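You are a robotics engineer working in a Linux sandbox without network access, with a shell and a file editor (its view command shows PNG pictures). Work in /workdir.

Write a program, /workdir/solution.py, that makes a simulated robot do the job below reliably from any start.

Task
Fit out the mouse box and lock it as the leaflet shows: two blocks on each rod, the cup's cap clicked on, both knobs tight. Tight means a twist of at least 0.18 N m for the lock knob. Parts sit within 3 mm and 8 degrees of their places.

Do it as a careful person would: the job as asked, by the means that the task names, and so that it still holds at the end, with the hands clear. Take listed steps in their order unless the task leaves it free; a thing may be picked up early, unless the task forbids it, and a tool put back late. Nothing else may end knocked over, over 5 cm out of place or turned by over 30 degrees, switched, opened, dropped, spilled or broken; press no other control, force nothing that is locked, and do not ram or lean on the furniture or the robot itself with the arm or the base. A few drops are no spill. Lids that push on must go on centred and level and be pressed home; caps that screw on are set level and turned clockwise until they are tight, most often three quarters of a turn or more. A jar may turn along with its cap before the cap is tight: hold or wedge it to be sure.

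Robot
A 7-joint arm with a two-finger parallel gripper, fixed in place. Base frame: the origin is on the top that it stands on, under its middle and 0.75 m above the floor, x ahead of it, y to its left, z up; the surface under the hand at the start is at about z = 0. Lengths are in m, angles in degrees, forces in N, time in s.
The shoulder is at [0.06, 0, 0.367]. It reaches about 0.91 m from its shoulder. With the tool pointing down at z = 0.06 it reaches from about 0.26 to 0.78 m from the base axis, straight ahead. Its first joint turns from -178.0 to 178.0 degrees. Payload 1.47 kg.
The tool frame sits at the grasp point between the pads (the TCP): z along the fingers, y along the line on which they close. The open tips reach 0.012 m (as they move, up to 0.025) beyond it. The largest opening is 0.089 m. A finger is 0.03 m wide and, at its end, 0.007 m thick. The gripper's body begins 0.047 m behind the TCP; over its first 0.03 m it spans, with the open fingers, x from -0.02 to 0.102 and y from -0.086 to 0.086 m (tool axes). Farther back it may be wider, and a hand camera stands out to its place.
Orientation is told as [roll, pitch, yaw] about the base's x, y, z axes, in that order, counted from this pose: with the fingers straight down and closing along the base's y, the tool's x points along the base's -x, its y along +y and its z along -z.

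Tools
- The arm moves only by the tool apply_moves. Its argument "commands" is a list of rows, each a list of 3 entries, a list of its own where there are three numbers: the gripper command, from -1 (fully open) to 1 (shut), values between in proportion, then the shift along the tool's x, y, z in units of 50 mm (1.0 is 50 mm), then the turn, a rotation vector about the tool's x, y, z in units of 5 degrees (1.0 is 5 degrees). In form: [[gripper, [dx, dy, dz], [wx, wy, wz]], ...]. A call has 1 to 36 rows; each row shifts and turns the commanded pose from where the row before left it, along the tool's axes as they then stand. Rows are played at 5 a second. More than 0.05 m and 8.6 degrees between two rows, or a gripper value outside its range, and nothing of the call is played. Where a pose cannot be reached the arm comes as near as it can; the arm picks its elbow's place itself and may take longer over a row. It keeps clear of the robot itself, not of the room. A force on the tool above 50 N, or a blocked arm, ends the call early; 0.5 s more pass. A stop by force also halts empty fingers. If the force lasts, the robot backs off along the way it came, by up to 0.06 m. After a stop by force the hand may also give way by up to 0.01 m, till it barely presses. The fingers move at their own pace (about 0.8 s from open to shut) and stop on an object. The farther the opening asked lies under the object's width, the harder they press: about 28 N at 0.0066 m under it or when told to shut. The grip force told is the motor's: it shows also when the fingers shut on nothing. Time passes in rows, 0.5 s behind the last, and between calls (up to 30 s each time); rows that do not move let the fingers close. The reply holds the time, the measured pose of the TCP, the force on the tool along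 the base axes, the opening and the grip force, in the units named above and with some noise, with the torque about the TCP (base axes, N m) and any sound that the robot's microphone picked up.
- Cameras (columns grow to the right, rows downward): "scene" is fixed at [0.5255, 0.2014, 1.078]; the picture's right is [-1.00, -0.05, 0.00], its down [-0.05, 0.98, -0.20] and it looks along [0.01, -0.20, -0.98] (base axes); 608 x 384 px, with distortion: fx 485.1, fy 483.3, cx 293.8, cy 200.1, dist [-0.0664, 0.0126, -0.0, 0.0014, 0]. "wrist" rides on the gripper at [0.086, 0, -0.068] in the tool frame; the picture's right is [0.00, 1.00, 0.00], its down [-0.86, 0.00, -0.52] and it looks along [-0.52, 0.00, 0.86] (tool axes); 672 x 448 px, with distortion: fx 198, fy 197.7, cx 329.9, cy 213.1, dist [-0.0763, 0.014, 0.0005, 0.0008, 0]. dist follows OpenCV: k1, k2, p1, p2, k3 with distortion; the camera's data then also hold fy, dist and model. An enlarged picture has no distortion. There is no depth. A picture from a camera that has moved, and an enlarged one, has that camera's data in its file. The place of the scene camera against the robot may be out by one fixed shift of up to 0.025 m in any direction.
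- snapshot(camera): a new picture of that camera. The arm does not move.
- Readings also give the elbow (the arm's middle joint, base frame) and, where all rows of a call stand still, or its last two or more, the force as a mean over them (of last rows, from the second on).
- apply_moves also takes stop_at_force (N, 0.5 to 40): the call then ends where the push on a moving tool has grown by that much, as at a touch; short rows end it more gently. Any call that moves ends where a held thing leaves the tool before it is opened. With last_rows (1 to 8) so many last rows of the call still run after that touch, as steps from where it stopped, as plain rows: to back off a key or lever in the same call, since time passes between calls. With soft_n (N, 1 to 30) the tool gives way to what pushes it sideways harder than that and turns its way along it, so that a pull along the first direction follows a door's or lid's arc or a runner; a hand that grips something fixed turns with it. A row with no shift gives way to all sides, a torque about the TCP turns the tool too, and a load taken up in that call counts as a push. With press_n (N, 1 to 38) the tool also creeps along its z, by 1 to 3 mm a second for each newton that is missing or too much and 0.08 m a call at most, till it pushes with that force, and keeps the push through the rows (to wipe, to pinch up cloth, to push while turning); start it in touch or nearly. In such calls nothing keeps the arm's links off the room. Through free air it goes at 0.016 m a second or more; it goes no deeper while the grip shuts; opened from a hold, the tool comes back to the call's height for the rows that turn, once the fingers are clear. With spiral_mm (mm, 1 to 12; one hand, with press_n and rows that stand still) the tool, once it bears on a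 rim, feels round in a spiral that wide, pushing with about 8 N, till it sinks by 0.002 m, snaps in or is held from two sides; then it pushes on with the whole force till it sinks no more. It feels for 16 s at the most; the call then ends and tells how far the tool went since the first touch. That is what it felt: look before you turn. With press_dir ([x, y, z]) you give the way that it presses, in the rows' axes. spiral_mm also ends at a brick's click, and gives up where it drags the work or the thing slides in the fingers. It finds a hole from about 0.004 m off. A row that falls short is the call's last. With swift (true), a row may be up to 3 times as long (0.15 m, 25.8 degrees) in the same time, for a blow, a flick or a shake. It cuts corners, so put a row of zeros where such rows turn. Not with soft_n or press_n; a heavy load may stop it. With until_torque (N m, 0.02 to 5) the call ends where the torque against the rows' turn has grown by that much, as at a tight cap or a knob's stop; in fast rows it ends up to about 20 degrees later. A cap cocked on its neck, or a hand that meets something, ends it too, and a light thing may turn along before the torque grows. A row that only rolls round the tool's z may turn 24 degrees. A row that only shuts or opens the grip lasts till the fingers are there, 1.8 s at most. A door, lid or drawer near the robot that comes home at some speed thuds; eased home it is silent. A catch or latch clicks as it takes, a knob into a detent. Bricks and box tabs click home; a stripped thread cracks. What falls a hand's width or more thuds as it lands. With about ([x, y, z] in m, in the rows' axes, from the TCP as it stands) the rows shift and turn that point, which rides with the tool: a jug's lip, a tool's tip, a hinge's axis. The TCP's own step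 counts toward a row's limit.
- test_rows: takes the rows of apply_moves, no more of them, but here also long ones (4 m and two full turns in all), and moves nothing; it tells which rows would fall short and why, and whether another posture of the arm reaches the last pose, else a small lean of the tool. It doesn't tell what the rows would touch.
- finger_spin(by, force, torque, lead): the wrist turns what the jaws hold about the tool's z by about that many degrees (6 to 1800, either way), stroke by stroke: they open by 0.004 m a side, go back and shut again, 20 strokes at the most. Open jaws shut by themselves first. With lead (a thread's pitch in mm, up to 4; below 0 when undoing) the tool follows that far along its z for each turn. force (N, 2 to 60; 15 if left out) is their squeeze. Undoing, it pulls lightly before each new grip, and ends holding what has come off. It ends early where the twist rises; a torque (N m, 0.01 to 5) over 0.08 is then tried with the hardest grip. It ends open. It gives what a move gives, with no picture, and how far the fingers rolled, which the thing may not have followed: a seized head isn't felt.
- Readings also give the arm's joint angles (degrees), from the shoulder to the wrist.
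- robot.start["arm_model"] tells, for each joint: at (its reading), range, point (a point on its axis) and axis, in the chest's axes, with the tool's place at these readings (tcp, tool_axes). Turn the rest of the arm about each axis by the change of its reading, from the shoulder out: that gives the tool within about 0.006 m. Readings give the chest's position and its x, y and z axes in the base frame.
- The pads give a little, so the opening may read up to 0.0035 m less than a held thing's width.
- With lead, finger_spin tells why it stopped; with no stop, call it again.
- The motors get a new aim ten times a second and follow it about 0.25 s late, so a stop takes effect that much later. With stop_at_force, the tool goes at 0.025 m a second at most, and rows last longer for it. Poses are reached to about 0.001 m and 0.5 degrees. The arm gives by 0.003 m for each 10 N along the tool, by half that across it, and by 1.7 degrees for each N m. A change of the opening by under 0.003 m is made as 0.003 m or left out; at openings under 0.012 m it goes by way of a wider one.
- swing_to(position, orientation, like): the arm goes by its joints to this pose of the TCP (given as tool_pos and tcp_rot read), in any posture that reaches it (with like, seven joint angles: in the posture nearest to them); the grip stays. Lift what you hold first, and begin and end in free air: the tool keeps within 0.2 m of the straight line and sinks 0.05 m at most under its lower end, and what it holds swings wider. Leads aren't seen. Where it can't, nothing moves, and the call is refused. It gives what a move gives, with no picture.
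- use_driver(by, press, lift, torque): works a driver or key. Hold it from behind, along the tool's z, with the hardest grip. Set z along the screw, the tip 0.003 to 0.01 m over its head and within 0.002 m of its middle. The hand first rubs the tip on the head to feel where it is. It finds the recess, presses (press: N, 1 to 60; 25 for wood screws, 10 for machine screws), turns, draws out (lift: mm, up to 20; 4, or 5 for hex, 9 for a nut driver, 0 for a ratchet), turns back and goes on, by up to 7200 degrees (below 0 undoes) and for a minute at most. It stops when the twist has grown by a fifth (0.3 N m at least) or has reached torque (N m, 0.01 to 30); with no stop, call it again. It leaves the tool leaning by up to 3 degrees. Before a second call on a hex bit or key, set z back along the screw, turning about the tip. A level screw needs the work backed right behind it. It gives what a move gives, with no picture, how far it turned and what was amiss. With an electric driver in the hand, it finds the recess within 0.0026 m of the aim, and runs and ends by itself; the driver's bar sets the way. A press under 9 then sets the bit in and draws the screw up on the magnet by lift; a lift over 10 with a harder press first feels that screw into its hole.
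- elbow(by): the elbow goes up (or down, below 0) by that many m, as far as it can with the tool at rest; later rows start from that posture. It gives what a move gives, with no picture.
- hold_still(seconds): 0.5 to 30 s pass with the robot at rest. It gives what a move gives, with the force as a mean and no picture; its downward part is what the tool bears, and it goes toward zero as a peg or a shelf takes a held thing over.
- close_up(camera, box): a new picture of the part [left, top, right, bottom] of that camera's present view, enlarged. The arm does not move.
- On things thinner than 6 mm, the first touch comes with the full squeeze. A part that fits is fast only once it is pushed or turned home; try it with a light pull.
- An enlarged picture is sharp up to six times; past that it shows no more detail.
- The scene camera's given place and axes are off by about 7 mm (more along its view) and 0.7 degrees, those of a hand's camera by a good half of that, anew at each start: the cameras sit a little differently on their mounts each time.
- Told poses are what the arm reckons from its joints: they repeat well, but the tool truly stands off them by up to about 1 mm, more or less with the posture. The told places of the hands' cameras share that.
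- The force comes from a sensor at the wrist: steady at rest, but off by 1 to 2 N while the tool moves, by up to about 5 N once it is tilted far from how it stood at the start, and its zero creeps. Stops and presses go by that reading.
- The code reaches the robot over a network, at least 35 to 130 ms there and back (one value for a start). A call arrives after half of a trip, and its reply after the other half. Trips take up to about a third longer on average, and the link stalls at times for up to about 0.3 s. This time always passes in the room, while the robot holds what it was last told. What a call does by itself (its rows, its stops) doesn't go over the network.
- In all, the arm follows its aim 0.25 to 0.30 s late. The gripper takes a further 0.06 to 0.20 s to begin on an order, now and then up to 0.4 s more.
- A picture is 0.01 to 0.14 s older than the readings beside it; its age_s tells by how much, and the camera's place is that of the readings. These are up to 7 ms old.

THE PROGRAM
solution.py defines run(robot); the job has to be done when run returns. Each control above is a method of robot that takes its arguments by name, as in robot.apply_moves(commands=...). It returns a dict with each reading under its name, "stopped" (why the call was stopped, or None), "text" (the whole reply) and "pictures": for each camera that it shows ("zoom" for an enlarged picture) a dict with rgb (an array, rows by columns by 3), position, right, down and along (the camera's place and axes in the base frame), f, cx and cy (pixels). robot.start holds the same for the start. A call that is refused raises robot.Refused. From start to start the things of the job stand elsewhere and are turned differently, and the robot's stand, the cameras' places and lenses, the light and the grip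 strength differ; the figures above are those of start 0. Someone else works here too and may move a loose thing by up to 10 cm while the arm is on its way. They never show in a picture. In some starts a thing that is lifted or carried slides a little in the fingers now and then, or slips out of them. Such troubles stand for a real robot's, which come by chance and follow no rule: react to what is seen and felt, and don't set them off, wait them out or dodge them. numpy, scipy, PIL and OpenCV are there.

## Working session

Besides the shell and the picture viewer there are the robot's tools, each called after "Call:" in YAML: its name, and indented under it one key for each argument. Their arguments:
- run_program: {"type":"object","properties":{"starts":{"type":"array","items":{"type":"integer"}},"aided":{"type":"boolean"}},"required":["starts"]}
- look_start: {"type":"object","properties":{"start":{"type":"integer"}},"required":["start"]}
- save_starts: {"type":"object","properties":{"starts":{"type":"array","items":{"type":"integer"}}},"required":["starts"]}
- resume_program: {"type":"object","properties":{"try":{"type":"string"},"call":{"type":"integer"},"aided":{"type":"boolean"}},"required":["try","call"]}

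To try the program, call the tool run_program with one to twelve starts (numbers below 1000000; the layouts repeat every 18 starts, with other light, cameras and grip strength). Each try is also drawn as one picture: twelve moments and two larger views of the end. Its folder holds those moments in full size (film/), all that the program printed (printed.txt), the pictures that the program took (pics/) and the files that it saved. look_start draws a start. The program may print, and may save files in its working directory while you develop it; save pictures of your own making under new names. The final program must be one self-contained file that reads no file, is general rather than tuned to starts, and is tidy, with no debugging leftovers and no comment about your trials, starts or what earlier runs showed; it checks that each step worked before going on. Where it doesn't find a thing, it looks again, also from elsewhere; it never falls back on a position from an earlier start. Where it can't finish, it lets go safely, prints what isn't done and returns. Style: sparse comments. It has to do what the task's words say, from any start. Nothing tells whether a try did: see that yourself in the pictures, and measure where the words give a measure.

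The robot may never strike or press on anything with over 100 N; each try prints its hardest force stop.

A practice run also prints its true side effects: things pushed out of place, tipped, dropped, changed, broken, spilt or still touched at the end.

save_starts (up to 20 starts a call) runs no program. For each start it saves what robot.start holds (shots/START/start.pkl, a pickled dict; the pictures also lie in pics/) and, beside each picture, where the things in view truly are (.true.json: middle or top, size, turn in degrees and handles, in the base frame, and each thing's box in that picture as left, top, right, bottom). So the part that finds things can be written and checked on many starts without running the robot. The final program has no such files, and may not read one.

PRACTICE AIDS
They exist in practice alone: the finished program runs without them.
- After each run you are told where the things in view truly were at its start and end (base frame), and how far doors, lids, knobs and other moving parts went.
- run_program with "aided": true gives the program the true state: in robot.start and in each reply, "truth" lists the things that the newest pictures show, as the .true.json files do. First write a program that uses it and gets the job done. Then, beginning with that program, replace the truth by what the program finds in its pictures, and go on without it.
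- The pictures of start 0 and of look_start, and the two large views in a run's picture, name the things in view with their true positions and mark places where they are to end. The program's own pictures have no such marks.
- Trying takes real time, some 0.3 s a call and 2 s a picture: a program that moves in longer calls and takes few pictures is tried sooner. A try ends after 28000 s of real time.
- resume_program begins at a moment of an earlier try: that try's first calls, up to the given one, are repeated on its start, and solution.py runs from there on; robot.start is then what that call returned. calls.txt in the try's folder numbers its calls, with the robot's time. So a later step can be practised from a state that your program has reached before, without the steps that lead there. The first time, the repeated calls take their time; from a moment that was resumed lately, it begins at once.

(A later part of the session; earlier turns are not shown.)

View /workdir/dev/out/a.png

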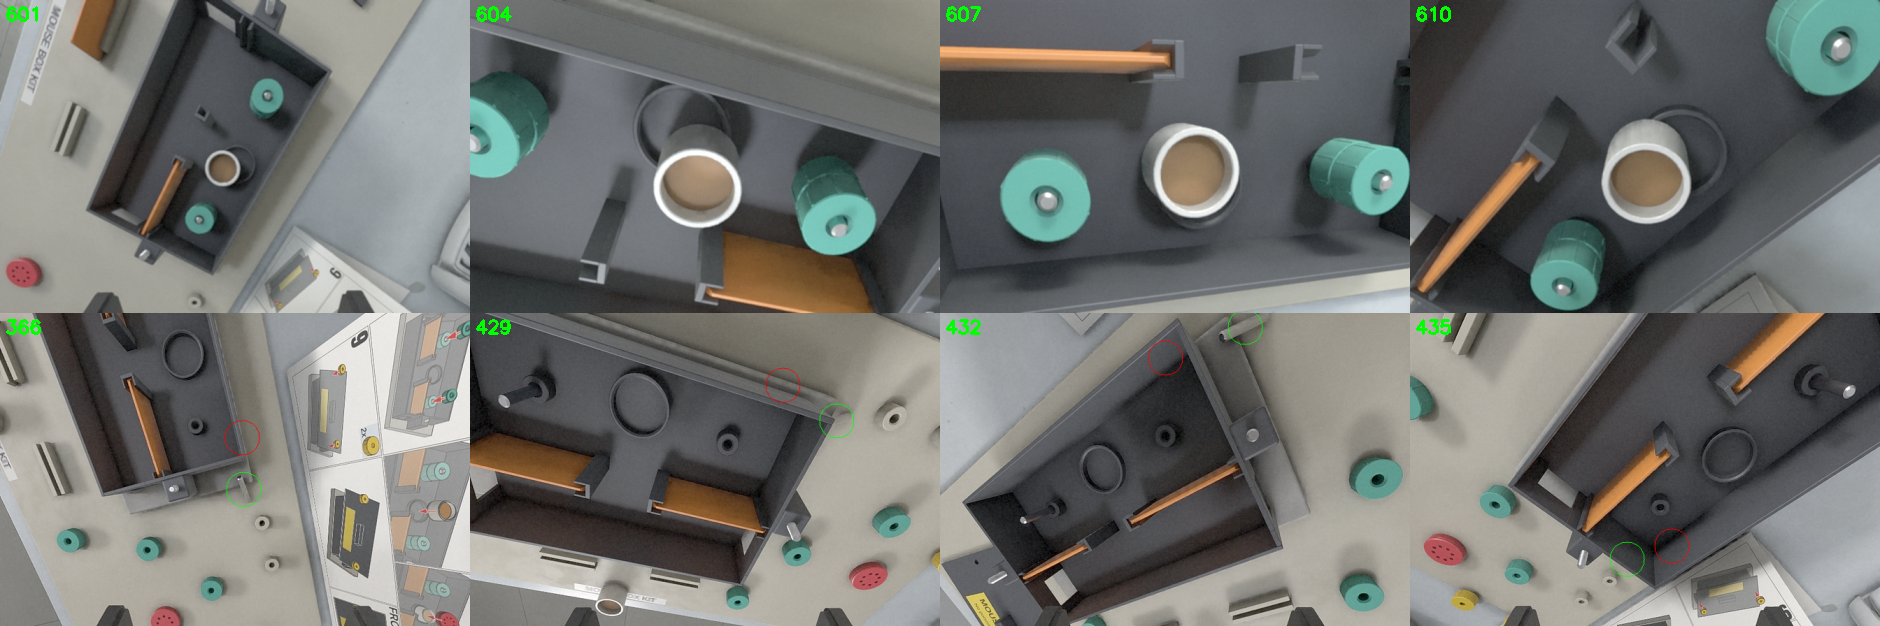

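```bash
cd /workdir && wc -l dev/src/* && cat dev/src/10_geometry* dev/src/20_models*
```

```text
  141 dev/src/10_geometry.py
  301 dev/src/20_models.py
  350 dev/src/30_vision.py
  171 dev/src/35_search.py
  167 dev/src/40_arm.py
  182 dev/src/50_plan.py
  637 dev/src/60_job.py
 1949 total
"""Fits out the mouse box and locks it.

Poses are 4x4 matrices in the bench frame: its origin lies on the table under the box, x runs along
the box toward the lid, y toward the baffles' holders. Lengths are in m, angles in degrees.
"""
import functools
import itertools
from dataclasses import dataclass, replace

import cv2
import numpy as np
from scipy.optimize import least_squares
from scipy.spatial.transform import Rotation

MM = 0.001
EX, EY, UP = np.eye(3)
TOOL_DOWN = np.diag([-1.0, 1.0, -1.0])


class Trouble(Exception):
    """A step did not work; another look and another try may mend it."""


class Lost(Trouble):
    """A part has to be looked for."""

    def __init__(self, message, kind, near):
        super().__init__(message)
        self.kind, self.near = kind, near


class Missing(Trouble):
    """A part was looked for everywhere in vain."""


# ---------------------------------------------------------------- geometry

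def turn(vector):
    return Rotation.from_rotvec(vector, degrees=True).as_matrix()


def turn_vector(R):
    return Rotation.from_matrix(R).as_rotvec(degrees=True)


def unit(v):
    return v / (np.linalg.norm(v, axis=-1, keepdims=True) + 1e-12)


def dot(a, b):
    return (a * b).sum(-1)


def across(v, direction):
    """The part of v that is square to a unit direction."""
    return v - dot(v, direction)[..., None] * direction


def angle(a, b):
    return np.degrees(np.arccos(np.clip(dot(unit(a), unit(b)), -1, 1)))


def apart(a, b):
    """The distance between points as seen from above."""
    return np.linalg.norm(np.subtract(a, b)[..., :2], axis=-1)


def swing(a, b):
    """The least rotation that takes direction a to direction b."""
    return turn(unit(np.cross(a, b)) * angle(a, b))


def rigid(R=np.eye(3), at=(0, 0, 0)):
    T = np.eye(4)
    T[:3, :3], T[:3, 3] = R, at
    return T


def inverse(T):
    return rigid(T[:3, :3].T, -T[:3, :3].T @ T[:3, 3])


def apply(T, points):
    return np.asarray(points) @ T[:3, :3].T + T[:3, 3]


def carried(points, poses):
    """Some points at each of many poses."""
    return points @ poses[:, :3, :3].transpose(0, 2, 1) + poses[:, None, :3, 3]


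def moved(T, shift=(0, 0, 0), R=np.eye(3)):
    """T shifted, and turned about its own origin, along the outer frame's axes."""
    return rigid(R @ T[:3, :3], T[:3, 3] + shift)


def line(start, goal, step, degrees=7):
    """Poses from start (left out) to goal in even steps."""
    shift, by = goal[:3, 3] - start[:3, 3], turn_vector(goal[:3, :3] @ start[:3, :3].T)
    count = max(1, int(np.ceil(max(np.linalg.norm(shift) / step, np.linalg.norm(by) / degrees))))
    return [moved(start, shift * t, turn(by * t)) for t in np.arange(1, count + 1) / count]


def grid(*axes):
    return np.stack(np.meshgrid(*axes, indexing='ij'), -1).reshape(-1, len(axes))


def span(low, high, step):
    return np.linspace(low, high, int(np.ceil((high - low) / step - 1e-6)) + 1)


def slab(x0, x1, y0, y1, z, step=0.7 * MM):
    return grid(span(x0, x1, step), span(y0, y1, step), [z])


def disc(x, y, z, radius, step=0.7 * MM):
    points = slab(-radius, radius, -radius, radius, z, step)
    return points[np.hypot(points[:, 0], points[:, 1]) <= radius] + [x, y, 0]


def skin(low, high, step):
    """Points on the six faces of a cuboid."""
    axes = [span(a, b, step) for a, b in zip(low, high)]
    return np.vstack([grid(*[a[[0, -1]] if j == i else a for j, a in enumerate(axes)]) for i in range(3)])


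def circle(x, y, z, radius, count=48):
    """An edge: rows of point, tangent and the direction from which it can be seen."""
    a = np.arange(count) * 2 * np.pi / count
    c, s, zero = np.cos(a), np.sin(a), np.zeros(count)
    return np.c_[x + radius * c, y + radius * s, z + zero, -s, c, zero, zero, zero, zero + np.sign(z)]


def rectangle(x0, x1, y0, y1, z, step):
    corners = np.array([[x0, y0, z], [x1, y0, z], [x1, y1, z], [x0, y1, z]])
    rows = []
    for a, b in zip(corners, np.roll(corners, -1, 0)):
        count = max(2, round(np.linalg.norm(b - a) / step))
        rows += [[*(a + (b - a) * (i + 0.5) / count), *unit(b - a), 0, 0, np.sign(z)] for i in range(count)]
    return np.array(rows)


# ---------------------------------------------------------------- the kit

BOARD, BOARD_TOP = (-0.35, 0.35, -0.125, 0.215), 0.005
FLOOR, RIM = 0.031, 0.081
SLOT_X, SLOT_Y = 0.0648, 0.012
SOCKET_X, SOCKET_Y, SOCKET_TOP = 0.065, -0.030, 0.043
RING_Y = -0.035
STUD_X, STUD_TOP = 0.120, 0.097
LABEL = (-0.075, 0.075, 0.021, 0.0635)
HANDLE = (-0.035, -0.0065, 0.002), (0.035, 0.0065, 0.022)


@dataclass
class Pinch:
    """Two opposite faces to grip. In its frame the fingers close along y, on a patch of x and z."""
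    frame: np.ndarray
    width: float
    patch: tuple
    bite: float
    pitches: range
    lowest: float = -1.0


@dataclass(eq=False)
class Kind:
    """The convex pieces give the silhouette, marks the other edges, sketch a few edges for searching, core the coloured points."""
    name: str
    size: np.ndarray
    cloud: np.ndarray
    pieces: tuple = ()
    marks: np.ndarray = None
    sketch: np.ndarray = None
    core: np.ndarray = None
    colour: str = None
    pinches: tuple = ()
    round: bool = False
    either_way_up: bool = False
    sure: float = 0.5  # the share of its edges that must match
    rests: tuple = (0, 90)  # the tilts at which it rests on level ground

    def hull(self):
        return np.vstack(self.pieces)

    def symmetries(self):
        spins = range(0, 360, 10 if self.round else 180 if self.either_way_up else 360)
        flips = (0, 180) if self.either_way_up else (0,)
        return np.array([turn(spin * UP) @ turn(flip * EY) for flip in flips for spin in spins])


@dataclass(eq=False)
class Body:
    kind: Kind
    pose: np.ndarray

    @property
    def at(self):
        return self.pose[:3, 3]

    @property
    def axis(self):
        flipped = self.kind.either_way_up and self.pose[2, 2] < 0
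        return self.pose[:3, 2] * (-1 if flipped else 1)

    @property
    def top(self):
        return self.at + self.axis * self.kind.size[2] / 2

    @property
    def tilt(self):
        return angle(self.axis, UP)

    @property
    def cloud(self):
        return apply(self.pose, self.kind.cloud)

    @property
    def hull(self):
        return apply(self.pose, self.kind.hull)


def round_kind(name, profiles, rings, bite=0, either_way_up=False, **more):
    """profiles: radius and height (mm) of the corners of each convex piece; rings: those of the circles on its faces."""
    profiles, rings = [np.array(profile) * MM for profile in profiles], np.array(rings) * MM
    if either_way_up:
        profiles, rings = [np.vstack([profile, profile * [1, -1]]) for profile in profiles], np.vstack([rings, rings * [1, -1]])
    (r, h), cloud = abs(np.vstack(profiles)).max(0), []
    for radius, heights in ((profile[:, 0].max(), profile[:, 1]) for profile in profiles):
        cloud += [circle(0, 0, z, radius, int(radius * 9000))[:, :3] for z in span(heights.min(), heights.max(), 0.7 * MM)]
        cloud += [disc(0, 0, z, radius) for z in (heights.min(), heights.max())]
    pieces = tuple(np.vstack([circle(0, 0, z, radius)[:, :3] for radius, z in profile]) for profile in profiles)
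    marks = np.vstack([circle(0, 0, z, radius, max(28, 12 + int(2 * radius / MM))) for radius, z in rings])
    wall = profiles[0][profiles[0][:, 0] == r, 1]
    step = (3 * np.pi * r + 2 * np.ptp(wall)) / 36
    near, far = (circle(0, 0, z, r, int(2 * np.pi * r / step))[:, :6] for z in (wall.max(), wall.min()))
    sides = grid([-r, r], [0], span(wall.min(), wall.max(), step), [0], [0], [1])
    sketch = np.pad(np.vstack([near, far[far[:, 1] > 0], sides]), ((0, 0), (0, 1)), constant_values=1)
    core = np.vstack([np.eye(3), -np.eye(3)]) * [r, r, h] * 0.7
    if h > 3 * r:  # a slender thing's sides must not run on past its ends
        beyond = h + np.array([4, 8, 12]) * MM
        sketch = np.vstack([sketch, grid([-r, r], [0], np.r_[beyond, -beyond], [0], [0], [1], [-1.5])])
        core = np.outer(np.linspace(-0.85, 0.85, 7), h * UP)
    face = 0.7 * profiles[-1][:, 0].max()
    pitches = range(-90, 91, 10) if either_way_up else range(-180, 180, 10)
    pinches = (Pinch(np.eye(3), 2 * r, (0, wall.min(), wall.max()), bite * MM, pitches),
               *(Pinch(turn(s * EX), 2 * h, (face, -face, face), r, range(1)) for s in (90, -90)))
    return Kind(name, 2 * np.array([r, r, h]), np.vstack(cloud), pieces, marks, sketch, core, pinches=pinches,
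                round=True, either_way_up=either_way_up, **more)


def baffle_kind():
    half = np.array([42, 2, 24.5]) * MM
    x, y, z = half
    hull = np.vstack([grid(*zip(-h, h)) for h in half - np.array([(0, 0, 2.5), (2.5, 1.3, 0)]) * MM])
    sketch = rectangle(-x, x, -z, z, 1, 7 * MM)[:, [0, 6, 1, 3, 5, 4, 8]]
    core = grid(np.linspace(-0.9 * x, 0.9 * x, 5), [0], [-0.85 * z, 0, 0.85 * z])
    pitches = range(-90, 91, 10)
    pinches = (Pinch(np.eye(3), 2 * y, (x, -z, z), 0.018, pitches), Pinch(turn(90 * UP), 2 * x, (y, -z, z), 0.018, pitches),
               Pinch(turn(90 * EX), 2 * z, (x, -y, y), 0.004, range(-30, 31, 10)))
    return Kind('baffle', 2 * half, skin(-half, half, 0.7 * MM), (hull,), np.zeros((0, 9)), sketch, core, 'orange', pinches, False, True)


def lid_kind():
    half = np.array([132, 72, 2]) * MM
    (x, y, z), (hx, hy, top) = half, HANDLE[1]
    cloud = np.vstack([skin(-half, half, 0.7 * MM), skin(*HANDLE, 0.7 * MM)])
    marks = np.vstack([rectangle(*LABEL, z + 0.6 * MM, 5 * MM)] + [circle(s * STUD_X, 0, z, 3.8 * MM, 16) for s in (1, -1)])
    sketch = np.vstack([rectangle(-x, x, -y, y, z, 0.025), rectangle(*LABEL, z, 0.02)])[:, [0, 1, 2, 3, 4, 5, 8]]
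    core = grid(np.linspace(-0.07, 0.07, 8), [0.025, 0.061], [z])
    pinches = tuple(Pinch(turn(heading * UP), 2 * long, (short, z, top), 0.012, range(-50, 51, 5), z + 3 * MM)
                    for heading, long, short in ((90, hx, hy), (270, hx, hy), (0, hy, hx), (180, hy, hx)))
    return Kind('lid', 2 * half, cloud, (grid(*zip(-half, half)),), marks, sketch, core, 'yellow', pinches, sure=0.72, rests=(0,))


def box_kind():
    clouds = [slab(-0.135, 0.135, -0.075, 0.075, 0.028), slab(-0.11, 0.11, -0.07, 0.07, FLOOR)]
    marks = [rectangle(-0.1097, 0.1097, -0.0698, 0.0698, RIM, 4 * MM), rectangle(-0.1072, 0.1072, -0.0673, 0.0673, RIM, 6 * MM),
             circle(0, RING_Y, 0.0345, 0.0204, 40)]
    clouds += [circle(0, RING_Y, 0.035, r * MM, 200)[:, :3] for r in (18.5, 19.2, 20)]
    for s in (1, -1):
        blocks = [(0.1075, 0.11, -0.07, 0.07), (0, 0.11, 0.0675, 0.07), (0, 0.11, -0.07, -0.0675), (0.11, 0.13, -0.01, 0.01),
                  (0.019, 0.0285, 0.007, 0.0176), (0.101, 0.108, 0.007, 0.0176)]
        clouds += [slab(*block, RIM) * [s, 1, 1] for block in blocks]
        clouds += [disc(s * SOCKET_X, SOCKET_Y, SOCKET_TOP, 0.008)]
        marks += [circle(s * SOCKET_X, SOCKET_Y, SOCKET_TOP, r, 24) for r in (0.008, 0.0049)]
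        marks += [circle(s * STUD_X, 0, STUD_TOP, 0.002, 12), rectangle(s * 0.019, s * 0.022, 0.007, 0.0176, 0.0805, 2 * MM)]
    return Kind('box', np.array([0.27, 0.15, STUD_TOP]), np.vstack(clouds), marks=np.vstack(marks))


BOX, BAFFLE, LID = box_kind(), baffle_kind(), lid_kind()
ROD = round_kind('rod', [[(2, 24), (3, 23)]], [(2, 24)], 17, True, sure=0.42)
BLOCK = round_kind('block', [[(13.5, 8), (14.07, 7.5)]], [(14.05, 7.8), (3.75, 6.7)], 12, True, colour='teal')
CUP = round_kind('cup', [[(16.8, 13), (17.1, 12.4), (17.1, -12.2), (16.6, -13)]], [(17.05, 12.9), (14.4, 12.7), (16.4, -13)], 14,
                 rests=(0, 90, 180))
CAP = round_kind('cap', [[(19.2, 5), (19.95, 4.2), (19.95, -4.6), (19.5, -5)]], [(18.9, 5), (17.4, -4.6)], 7,
                 colour='red', rests=(0, 90, 180))
KNOB = round_kind('knob', [[(13.55, 8.5), (14, 8), (14, -3), (13.55, -3.5)], [(8, -3.5), (8, -8.5)]],
                  [(14, 8.5), (3.25, 8.5), (7.8, -8.5), (3.25, -7.5)], 10, colour='yellow', rests=(0, 90, 180))
STUD = round_kind('stud', [[(2, 8), (3, 7), (3, -8)]], [(2, 8)])
ROD_HOLDER = round_kind('rod holder', [[(8, 7.5), (8.5, 7), (8.5, -7.5)]], [(8.3, 7.3), (4.6, 7.5)])
ROD_HOLDER.sketch = np.vstack([ROD_HOLDER.sketch, ROD.sketch[ROD.sketch[:, 2] > -8 * MM] + np.eye(7)[2] * 16.5 * MM])
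BAFFLE_HOLDER = Kind('baffle holder', np.array([0.06, 0.017, 0.014]), slab(-0.03, 0.03, -0.0085, 0.0085, 0.007),
                     (grid([-0.03, 0.03], [-0.0085, 0.0085], [-0.007, 0.007]),))
LOOKALIKES = {CUP: rigid(turn(180 * EX)), CAP: rigid(turn(180 * EX)), KNOB: rigid(turn(180 * EX), 0.005 * UP),
              LID: rigid(turn(180 * UP), sum(LABEL[2:]) * EY)}
HOLDERS = {ROD: ROD_HOLDER, BAFFLE: BAFFLE_HOLDER}


@dataclass(eq=False)
class Seat:
    """A place for a part. It goes in over the last `entry` m, onto `guide`, and may stand `proud` till it is driven home."""
    kind: Kind
    pose: np.ndarray
    entry: float = 0.0
    guide: Kind = None
    proud: float = 0.0
    any_heading: bool = False

    @property
    def at(self):
        return self.pose[:3, 3]

    def holds(self, body):
        if body.kind is not self.kind or apart(body.at, self.at) > 3 * MM or not -3 * MM < body.at[2] - self.at[2] < self.proud + 3 * MM:
            return False
        turns = self.pose[:3, :3].T @ body.pose[:3, :3] @ self.kind.symmetries
        return body.tilt < 7 and (self.kind.round or np.linalg.norm(turn_vector(turns), axis=1).min() < 7)


def leaflet():
    """The seats in the box's frame, in the order of the leaflet's steps."""
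    def seat(kind, x, y, foot, *more):
        return Seat(kind, rigid(at=(x, y, foot + kind.size[2] / 2)), *more)

    sides = (1, -1)
    return [*(seat(BAFFLE, s * SLOT_X, SLOT_Y, FLOOR, RIM - FLOOR) for s in sides),
            *(seat(ROD, s * SOCKET_X, SOCKET_Y, FLOOR, SOCKET_TOP - FLOOR) for s in sides),
            *(seat(BLOCK, s * SOCKET_X, SOCKET_Y, foot, FLOOR + ROD.size[2] - foot, ROD)
              for foot in (SOCKET_TOP, SOCKET_TOP + BLOCK.size[2]) for s in sides),
            seat(CUP, 0, RING_Y, FLOOR, 0.005), seat(CAP, 0, RING_Y, 0.0505, 0.007, CUP, 0.003),
            seat(LID, 0, 0, RIM, STUD_TOP - RIM),
            *(seat(KNOB, s * STUD_X, 0, RIM + LID.size[2], 0.012, STUD, 0.006) for s in sides)]


class Relief:
    """A height map of the bench and what stands on it."""
    LOW, SHAPE = np.array([-0.7, -0.45]), (1250, 900)

    def __init__(self, heights):
        self.heights = heights
        self.widened = {0: heights}

    @classmethod
    def level(cls, height):
        return cls(np.full(cls.SHAPE, height, np.float32))

    @classmethod
    def bare(cls, base):
        """Table and board, the robot's stand, and a bank for all that stands behind the board."""
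        x, y = (np.float32(cells * MM + low) for cells, low in zip(np.ogrid[:cls.SHAPE[0], :cls.SHAPE[1]], cls.LOW))
        sx, sy = (a * x + b * y + c for a, b, _, c in inverse(base)[:2])
        heights = BOARD_TOP * ((x > BOARD[0]) & (x < BOARD[1]) & (y > BOARD[2]) & (y < BOARD[3]))
        heights = np.maximum(heights, np.clip((BOARD[2] - 0.01 - y) * 2.4, 0, 0.28))
        heights = np.maximum(heights, 0.1 * ((abs(sx) < 0.14) & (sy > -0.13) & (sy < 0.215)))
        return cls(heights.astype(np.float32))

    def cells(self, points):
        i = ((points[..., 0] - self.LOW[0]) / MM + 0.5).astype(int).clip(0, self.SHAPE[0] - 1)
        j = ((points[..., 1] - self.LOW[1]) / MM + 0.5).astype(int).clip(0, self.SHAPE[1] - 1)
        return i * self.SHAPE[1] + j

    def plus(self, clouds):
        heights = self.heights.copy()
        for points in clouds:
            np.maximum.at(heights.ravel(), self.cells(points), points[:, 2].astype(np.float32))
        return Relief(heights)

    def under(self, points, margin=0):
        """The greatest height within so many mm of each point."""
        if margin not in self.widened:
            self.widened[margin] = cv2.dilate(self.heights, np.ones((2 * margin + 1,) * 2, np.uint8))
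        return self.widened[margin].ravel()[self.cells(points)]

    def shortfall(self, points, margin=0):
        """How far a set of points has to rise to be clear."""
        return (self.under(points, margin) - points[..., 2]).max(-1)

    def hides(self, points, eye):
        rays = points[:, None] + unit(eye - points)[:, None] * np.arange(0.004, 0.12, 0.0015)[:, None]
        return self.shortfall(rays) > 1.2 * MM


# ---------------------------------------------------------------- the hand

FULL_GAP = 0.0889
FINGER = np.array([  # half width, inner and outer face from the pad, start and end behind the tip
    [16, 0, 7, 0, 38], [9, 0, 12.5, 8, 40], [15, 3, 17, 38, 65], [12, 17, 24, 44, 65], [12, 24, 31, 51, 70],
    [7, 31, 51, 56, 85]]) * MM
PALM = np.array([[(-28, -51, -90), (28, 51, -47)], [(-54, -48, -135), (38, 48, -78)], [(-48, -48, -300), (48, 48, -135)]]) * MM
CAMERA_HOUSING = np.array([(61, -18, -108), (112, 18, -58)]) * MM


def tip_reach(gap):
    """How far the fingertips stand beyond the tool frame; they swing on 55 mm links."""
    return np.sqrt(0.055 ** 2 - (gap / 2 - 0.009) ** 2) - 0.030


def hand_cuboids(gap):
    tip, cuboids = tip_reach(gap), []
    for (x, y0, y1, h0, h1), side in itertools.product(FINGER, (1, -1)):
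        y0, y1 = sorted([side * (gap / 2 + y0), side * (gap / 2 + y1)])
        cuboids.append([(-x, y0, tip - h1), (x, y1, tip - h0)])
    return np.concatenate([cuboids, PALM])


@functools.cache
def hand_points(gap):
    """Points on the hand's surface in the tool frame, from the fingertips back."""
    cuboids = [*hand_cuboids(gap), CAMERA_HOUSING]
    steps = [3.6] * 2 + [5] * (2 * len(FINGER) - 2) + [9, 25, 35, 9]
    points = np.vstack([skin(low, high, step * MM) for (low, high), step in zip(cuboids, steps)])
    points = points[np.argsort(-points[:, 2], kind='stable')]
    # the corners of the fingertips are rounded
    centre = np.array([0.012, 0, tip_reach(gap) - 0.004])
    beyond = (abs(points) * [1, 0, 0] + points * [0, 0, 1] - centre)
    corner = (beyond[:, 0] > 0) & (beyond[:, 2] > 0)
    excess = beyond[corner] - unit(beyond[corner]) * np.minimum(np.linalg.norm(beyond[corner], axis=1), 0.004)[:, None]
    points[corner] -= excess * np.c_[np.sign(points[corner, 0]), np.ones((corner.sum(), 2))]
    return points


def hand_hides(points, eye, gap):
    """Which points the hand hides from the eye; all in the tool frame."""
    cuboids = hand_cuboids(gap)[:-1]
    ray = points - eye + 1e-9
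    t = (cuboids[:, :, None] - eye) / ray
    enter, leave = t.min(1).max(-1), t.max(1).min(-1)
    return ((enter < leave) & (enter < 0.98) & (leave > 0)).any(0)
```

```bash
cd /workdir && cat dev/src/30_vision*
```

```text
# ---------------------------------------------------------------- pictures

TINTS = {'teal': (-1, 1, 0), 'red': (1, -0.7, -0.3), 'yellow': (0.4, 0.6, -1), 'orange': (1, -0.3, -0.7)}


class View:
    """A picture without distortion, with the camera's pose and the hand's."""

    def __init__(self, picture, base, mount=np.eye(4), tool=None, gap=FULL_GAP, held=None):
        self.rgb = np.asarray(picture['rgb'], np.float32)
        self.f, self.centre = picture['f'], np.array([picture['cx'], picture['cy']])
        axes = Rotation.from_matrix(np.c_[picture['right'], picture['down'], picture['along']]).as_matrix()
        self.told = base @ rigid(axes, picture['position'])
        self.mount, self.tool, self.gap, self.held = mount, tool, gap, held
        self.channels = {}

    @property
    def pose(self):
        return self.told @ self.mount

    @property
    def eye(self):
        return self.pose[:3, 3]

    def project(self, points):
        v = apply(inverse(self.pose), points)
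        return v[..., :2] / np.maximum(v[..., 2:], MM) * self.f + self.centre

    def rays(self, pixels):
        pixels = np.asarray(pixels, float)
        return np.concatenate([(pixels - self.centre) / self.f, np.ones_like(pixels[..., :1])], -1) @ self.pose[:3, :3].T

    def on_level(self, pixels, z):
        rays = self.rays(pixels)
        return self.eye + rays * (z - self.eye[2]) / np.minimum(rays[..., 2:], -0.05)

    def scale(self, point):
        """Pixels to the metre at a point."""
        return self.f / max(apply(inverse(self.pose), point)[2], 0.02)

    def behind_hand(self, points):
        to_tool, gap = inverse(self.tool), self.gap
        if self.held:
            to_tool, gap = moved(to_tool, -apply(to_tool, self.held.at) * EY), gap - 1.5 * MM
        return hand_hides(apply(to_tool, points), apply(to_tool, self.eye), gap)

    def sees(self, points, relief):
        pixels = self.project(points)
        inside = ((pixels > 4) & (pixels < np.array(self.rgb.shape[1::-1]) - 5)).all(-1)
        return inside & ~self.behind_hand(points) & ~relief.hides(points, self.eye)

    def cover(self, bodies):
        """The pixels that some bodies take up."""
        mask = np.zeros(self.rgb.shape[:2], np.float32)
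        for body in bodies:
            border = cv2.convexHull(self.project(body.hull).clip(-1e4, 1e4).astype(np.int32))
            cv2.fillConvexPoly(mask, border, 1)
            cv2.polylines(mask, [border], True, 1, 2 + int(2 * MM * self.scale(body.at)))
        return mask

    def clear(self):
        """The pixels that the hand leaves free."""
        height, width = self.rgb.shape[:2]
        pixels = grid(np.linspace(0, height, 56), np.linspace(0, width, 84))[:, ::-1]
        free = ~self.behind_hand(self.eye + self.rays(pixels)).reshape(56, 84)
        free = cv2.resize(cv2.erode(free.astype(np.float32), None), (width, height))
        return np.pad(free[2:-2, 2:-2], 2)

    def depths(self, relief):
        """How far along the camera's axis each pixel's ray gets before it meets the relief."""
        height, width = self.rgb.shape[:2]
        rays = self.rays(grid(np.arange(1.5, height, 4), np.arange(1.5, width, 4))[:, ::-1])
        depths = (np.arange(0.1, -0.004, -0.002) - self.eye[2]) / np.minimum(rays[:, 2:], -0.05)
        points = self.eye + rays[:, None] * depths[..., None]
        first = (relief.under(points) > points[..., 2]).argmax(1)
        return cv2.resize(np.float32(depths[np.arange(len(rays)), first]).reshape(-1, len(np.arange(1.5, width, 4))), (width, height))

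    def cue(self, kind, point):
        """The pixels that a part near a point could take up: those of its colour, thin bright lines for a rod, else the pale ones."""
        def brush(width):
            return cv2.getStructuringElement(cv2.MORPH_ELLIPSE, (int(width * self.scale(point)) | 1,) * 2)

        grey = self.channel('grey')
        if kind.colour:
            return self.mask(kind.colour)
        if kind is ROD:
            return cv2.dilate(np.float32(cv2.morphologyEx(grey, cv2.MORPH_TOPHAT, brush(0.008)) > 0.2), brush(0.003))
        pale = (grey > np.percentile(grey, 75) - 0.4) * (1 - np.max([self.mask(colour) for colour in TINTS], 0))
        return cv2.morphologyEx(np.float32(pale), cv2.MORPH_CLOSE, brush(0.032))

    def channel(self, name):
        if name not in self.channels:
            rgb = cv2.GaussianBlur(self.rgb, (0, 0), 0.9)
            if name in TINTS:
                self.channels[name] = rgb @ np.float32(TINTS[name]) / (rgb.mean(2) + 40)
            else:
                self.channels[name] = np.log(rgb.mean(2) + 10)
        return self.channels[name]

    def mask(self, colour):
        if (colour, 'mask') not in self.channels:
            logs = np.log(cv2.GaussianBlur(self.rgb, (0, 0), 1.0) + 10)
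            rg, gb = logs[..., 0] - logs[..., 1], logs[..., 1] - logs[..., 2]
            masks = {'teal': (rg < -0.33) & (gb < 0.33) & (gb > -0.1), 'red': rg - gb > 0.5,
                     'yellow': (gb > 0.55) & (rg < 0.3 * gb + 0.02) & (rg > -0.1),
                     'orange': (rg > 0.33) & (gb > 0.38) & (rg > 0.42 * gb)}
            self.channels[colour, 'mask'] = masks[colour].astype(np.float32)
        return self.channels[colour, 'mask']

    def grain(self):
        """Edge directions as doubled angles, of nearly the same weight for weak and strong edges."""
        logs = np.log(cv2.GaussianBlur(self.rgb, (0, 0), 1.2) + 10)
        gx, gy = cv2.Sobel(logs, -1, 1, 0), cv2.Sobel(logs, -1, 0, 1)
        xx, yy, xy = (gx * gx).mean(2), (gy * gy).mean(2), (gx * gy).mean(2)
        return np.dstack([xx - yy, 2 * xy]) / (xx + yy + 6 * np.median(xx + yy) + 1e-4)[..., None]

    def blurred_grain(self, blur, point):
        return cv2.GaussianBlur(self.grain, (0, 0), float(np.clip(blur * self.scale(point), 0.5, 20)))


def sample(image, pixels):
    flat = np.asarray(pixels, np.float32).reshape(-1, 2)
    padded = np.vstack([flat, np.zeros((-len(flat) % 512, 2), np.float32)]).reshape(-1, 512, 2)
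    values = cv2.remap(image, padded, None, cv2.INTER_LINEAR, borderMode=cv2.BORDER_REPLICATE)
    return values.reshape(-1, *image.shape[2:])[:len(flat)].reshape(*np.shape(pixels)[:-1], *image.shape[2:])


def agreement(grain, along):
    """From 1 where the grain runs along a direction in the picture to -1 where it runs across."""
    x, y = along[..., 0], along[..., 1]
    return (grain[..., 0] * (y * y - x * x) - grain[..., 1] * 2 * x * y) / (x * x + y * y + 1e-4)


def borders(body, view):
    """The corners of the silhouette of each of a body's pieces, clockwise in the picture."""
    pieces = (apply(body.pose, piece) for piece in body.kind.pieces)
    return [piece[cv2.convexHull(view.project(piece).astype(np.float32), returnPoints=False).ravel()] for piece in pieces]


def inset(points, corners, view):
    """How many pixels inside a silhouette some points lie."""
    depths = []
    for border in map(view.project, corners):
        inward = unit(np.roll(border, -1, 0) - border)[:, ::-1] * [-1, 1]
        depths.append((view.project(points) @ inward.T - dot(border, inward)).min(1))
    return np.max(depths, 0)


def outline(corners, view, least, count=90):
    """Points and tangents along a silhouette; each straight edge gets as many as if it had the least length."""
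    a, b = np.vstack(corners), np.vstack([np.roll(border, -1, 0) for border in corners])
    lengths = np.linalg.norm(np.cross(b - a, unit(a - view.eye)), axis=1) + 1e-9
    lengths = np.where(lengths > 1.2 * MM, lengths.clip(least), lengths)
    ends = np.cumsum(lengths)
    along = (np.arange(count) + 0.5) * ends[-1] / count
    i = np.searchsorted(ends, along)
    points = b[i] - (b - a)[i] * ((ends[i] - along) / lengths[i])[:, None]
    outer = inset(points, corners, view) < 0.2
    return points[outer], unit(b - a)[i][outer]


def contours(body, view, relief):
    """The edges of a body that a view should show: points, tangents, and which lie on the silhouette."""
    marks, R = body.kind.marks, body.pose[:3, :3]
    points, tangents = apply(body.pose, marks[:, :3]), marks[:, 3:6] @ R.T
    facing = (marks[:, 6:] @ R.T * unit(view.eye - points)).sum(1) > 0.25
    points, tangents, rim = points[facing], tangents[facing], np.zeros(facing.sum(), bool)
    if body.kind.pieces:
        corners = borders(body, view)
        edge, along = outline(corners, view, 0.015 * (body.kind is BAFFLE))
        inner = inset(points, corners, view) > 0.7 * MM * view.scale(body.at)
        points, tangents = np.vstack([edge, points[inner]]), np.vstack([along, tangents[inner]])
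        rim = np.arange(len(points)) < len(edge)
    seen = view.sees(points, relief)
    if body.kind is BLOCK and len(points):  # no edge shows against another block
        centre, pixels = view.project(body.at), view.project(points)
        beside = pixels + unit(pixels - centre) * 2 * MM * view.scale(body.at)
        seen &= ~rim | (sample(view.mask('teal'), beside) < 0.5)
    if view.held not in (None, body) and len(points):
        seen &= sample(view.cover([view.held]), view.project(points)) < 0.5
    return points[seen], tangents[seen], rim[seen]


def trace(body, view, relief, reach):
    """Looks for each edge across its expected place.

    Returns the model points whose edge was found, the normals of the planes through the eye and
    those edges, and how many points were in sight.
    """
    points, tangents, rim = contours(body, view, relief)
    if not len(points):
        return points, points, 0
    pixels = view.project(points)
    along = unit(view.project(points + 1e-4 * tangents) - pixels)
    outward = along[:, ::-1] * [1, -1]
    radius = max(reach * view.scale(body.at), 2.0)
    step = max(0.5, radius / 30)
    offsets = np.arange(-round(radius / step) - 2, round(radius / step) + 3) * step
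    lines = pixels[:, None, None] + offsets[:, None, None] * outward[:, None, None] + np.c_[[-3, -1, 1, 3]] * along[:, None, None]

    def slope(channel):
        profile = sample(view.channel(channel), lines).mean(2)
        return (profile[:, :-2] - profile[:, 2:]) / (2 * step)

    strength = abs(slope('grey'))
    tinted = rim & bool(body.kind.colour) & (body.kind is not LID)
    if body.kind is KNOB:  # it may lie on the label, which has its colour
        tinted &= sample(view.mask('yellow'), pixels + outward * 3 * MM * view.scale(body.at)) < 0.5
    if tinted.any():
        strength[tinted] = slope(body.kind.colour)[tinted]
    floor = np.where(tinted, 0.03, 0.008)
    before, here, after = strength[:, :-2], strength[:, 1:-1], strength[:, 2:]
    aligned = agreement(sample(view.grain, lines[:, 2:-2]).mean(2), along[:, None]) > 0.2
    peaks = here * ((here >= before) & (here > after) & (here > floor[:, None]) & aligned)
    best = (peaks * np.exp(-0.7 * (offsets[2:-2] / radius) ** 2)).argmax(1)
    pick = np.arange(len(points)), best
    bend = np.minimum(before[pick] - 2 * here[pick] + after[pick], -1e-9)
    found = peaks[pick] > 0
    edge = pixels + outward * (offsets[best + 2] + found * step * (before[pick] - after[pick]) / (2 * bend))[:, None]
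    normals = unit(np.cross(view.rays(edge), view.rays(edge + along)))
    return points[found], normals[found], len(points)


def fit(body, views, relief, shift, tilt, reaches=(3, 1.5, 0.8, 0.5), mount=None):
    """Moves the body onto its edges and returns the share of them that match.

    shift (mm) and tilt (degrees) tell how far the pose may be out along and about the bench's axes,
    or about the columns of a matrix. With a mount, the camera's seat on the hand is corrected too.
    """
    spread = np.zeros((12, 12))
    for i, (size, factor) in enumerate([(shift, MM), (tilt, np.pi / 180)]):
        spread[3 * i:3 * i + 3, 3 * i:3 * i + 3] = factor * (size if np.ndim(size) == 2 else np.eye(3) * size)
    if mount is not None:
        spread[6:, 6:] = np.diag([5 * MM] * 3 + [0.012] * 3)
    total = np.zeros(12)
    for reach in np.multiply(reaches, MM):
        seen = [trace(body, view, relief, reach) for view in views]
        local = [apply(inverse(body.pose), points) for points, _, _ in seen]
        for _ in range(3):
            H, g = np.eye(12), -total
            for view, own, (_, normals, count) in zip(views, local, seen):
                points, R = apply(body.pose, own), view.pose[:3, :3]
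                miss = (normals * (points - view.eye)).sum(1)
                J = np.c_[normals, np.cross(points - body.at, normals),
                          -normals @ R, -np.cross(points - view.eye, normals) @ R] @ spread
                width = max(reach / 3, 0.7 / view.scale(body.at))
                weight = 1 / (1 + (miss / width) ** 2) / max(count, 40) / (0.06 * MM) ** 2
                H, g = H + J.T @ (J * weight[:, None]), g - J.T @ (weight * miss)
            step = np.linalg.solve(H, g)
            total, step = total + step, spread @ step
            body.pose = moved(body.pose, step[:3], turn(np.degrees(step[3:6])))
            if mount is not None:
                mount[:] = mount @ rigid(turn(np.degrees(step[9:])), step[6:9])
    return match(body, views, relief)


def match(body, views, relief):
    hits, count = 0, 0
    for view in views:
        points, normals, in_sight = trace(body, view, relief, MM)
        hits += (abs((normals * (points - view.eye)).sum(1)) < max(0.4 * MM, 1 / view.scale(body.at))).sum()
        count += in_sight
    return hits / max(count, 40)


def likeness(body, views, relief, shifts, blur, most=150):
    """How well the pictures' edges run along the body's at each of many shifts."""
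    total, count = np.zeros(len(shifts)), np.zeros(len(shifts))
    for view in views:
        points, tangents, _ = contours(body, view, relief)
        keep = np.linspace(0, len(points) - 1, min(most, len(points))).astype(int)
        points, tangents = points[keep], tangents[keep]
        if len(points):
            along = unit(view.project(points + 1e-4 * tangents) - view.project(points))
            total += agreement(sample(view.blurred_grain(blur, body.at), view.project(points + shifts[:, None])), along).sum(1)
            count += len(points)
    return total / np.maximum(count, 30)


def slide_to_edges(body, views, relief, reach, step, turns=(0,)):
    """Moves the body to the best of a grid of shifts (mm) and turns about the vertical."""
    shifts = grid(*[span(-r, r, step) for r in reach]) * MM
    best = -1, body.pose
    for by in turns:
        trial = Body(body.kind, moved(body.pose, R=turn(by * UP)))
        scores = likeness(trial, views, relief, shifts, 0.4 * step * MM)
        if scores.max() > best[0]:
            best = scores.max(), moved(trial.pose, shifts[scores.argmax()])
    body.pose = best[1]
    return best[0]


def spot_box(view):
    """The rough pose of a dark box with two orange baffles beside it, or None."""
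    orange = view.mask('orange')
    seeds = view.on_level(np.argwhere(orange)[:, ::-1], 0.04) if orange.any() else np.zeros((0, 3))
    seeds = np.unique(np.round(seeds[np.hypot(*seeds[:, :2].T) < 1.0, :2] / 0.008), axis=0) * 0.008
    seeds = seeds[::len(seeds) // 250 + 1]
    if not len(seeds):
        return None
    orange, grey = cv2.GaussianBlur(orange, (0, 0), 1.5), view.channel('grey')
    baffles = [grid(s * np.array([0.03, 0.046, 0.062, 0.078, 0.094]), [0.15], [0.03, 0.045]) for s in (1, -1)]
    inside = grid(span(-0.1, 0.1, 0.04), span(-0.06, 0.06, 0.04), [0.075])
    around = np.vstack([grid(span(-0.1, 0.1, 0.04), [-0.085, 0.085], [0.075]), grid([-0.122, 0.122], [-0.055, -0.03, 0.03, 0.055], [0.075])])
    best = 0.12, None
    for heading, side in itertools.product(range(0, 360, 3), (1, -1)):
        R = turn(heading * UP)
        centres = np.c_[seeds, np.zeros(len(seeds))] - R @ [side * 0.062, 0.15, 0]

        def mean(image, points):
            return sample(image, view.project(centres[:, None] + points @ R.T)).mean(1)

        score = np.sqrt(mean(orange, baffles[0]) * mean(orange, baffles[1])) * (mean(grey, around) - mean(grey, inside))
        if score.max() > best[0]:
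            best = score.max(), rigid(R, centres[score.argmax()])
    return best[1]


def home_in(box, views, bare, reach, turns):
    """Finds the box's edges from a rough pose; returns the share of them that match."""
    for scope, step, by in ((reach, 2.5, turns), ((3, 3, 4), 1, (-1, -0.5, 0, 0.5, 1))):
        slide_to_edges(box, views, bare.plus([box.cloud]), scope, step, by)
    return fit(box, views, bare.plus([box.cloud]), 3, (0.5, 0.5, 1), (1.2, 0.8, 0.5))


def calibrate(box, views, bare, mount):
    """Corrects the box's pose and the camera's mount from views all round the box."""
    sightings = []
    for view in views:
        seen = Body(BOX, box.pose)
        if home_in(seen, [view], bare, (20, 20, 20), range(-4, 5, 2)) > 0.4:
            sightings.append((view.told, inverse(view.pose) @ seen.pose))
    if len(sightings) < 3:
        return 0
    corners = grid([-0.1, 0.1], [-0.06, 0.06], [0.07])

    def poses(x):
        return rigid(turn(x[3:6]), x[:3] * MM), moved(box.pose, x[6:9] * MM, turn(x[9] * UP))

    def misses(x):
        seat, place = poses(x)
        gaps = [apply(told @ seat @ seen, corners) - apply(place, corners) for told, seen in sightings]
        return np.r_[np.ravel(gaps) / (0.7 * MM), x[:3] / (4, 4, 8), x[3:6] / 0.6]

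    mount[:], box.pose = poses(least_squares(misses, np.zeros(10), loss='soft_l1').x)
    return fit(box, views, bare.plus([box.cloud]), 3, (0.1, 0.1, 1), (1.2, 0.8, 0.5, 0.5), mount)
```

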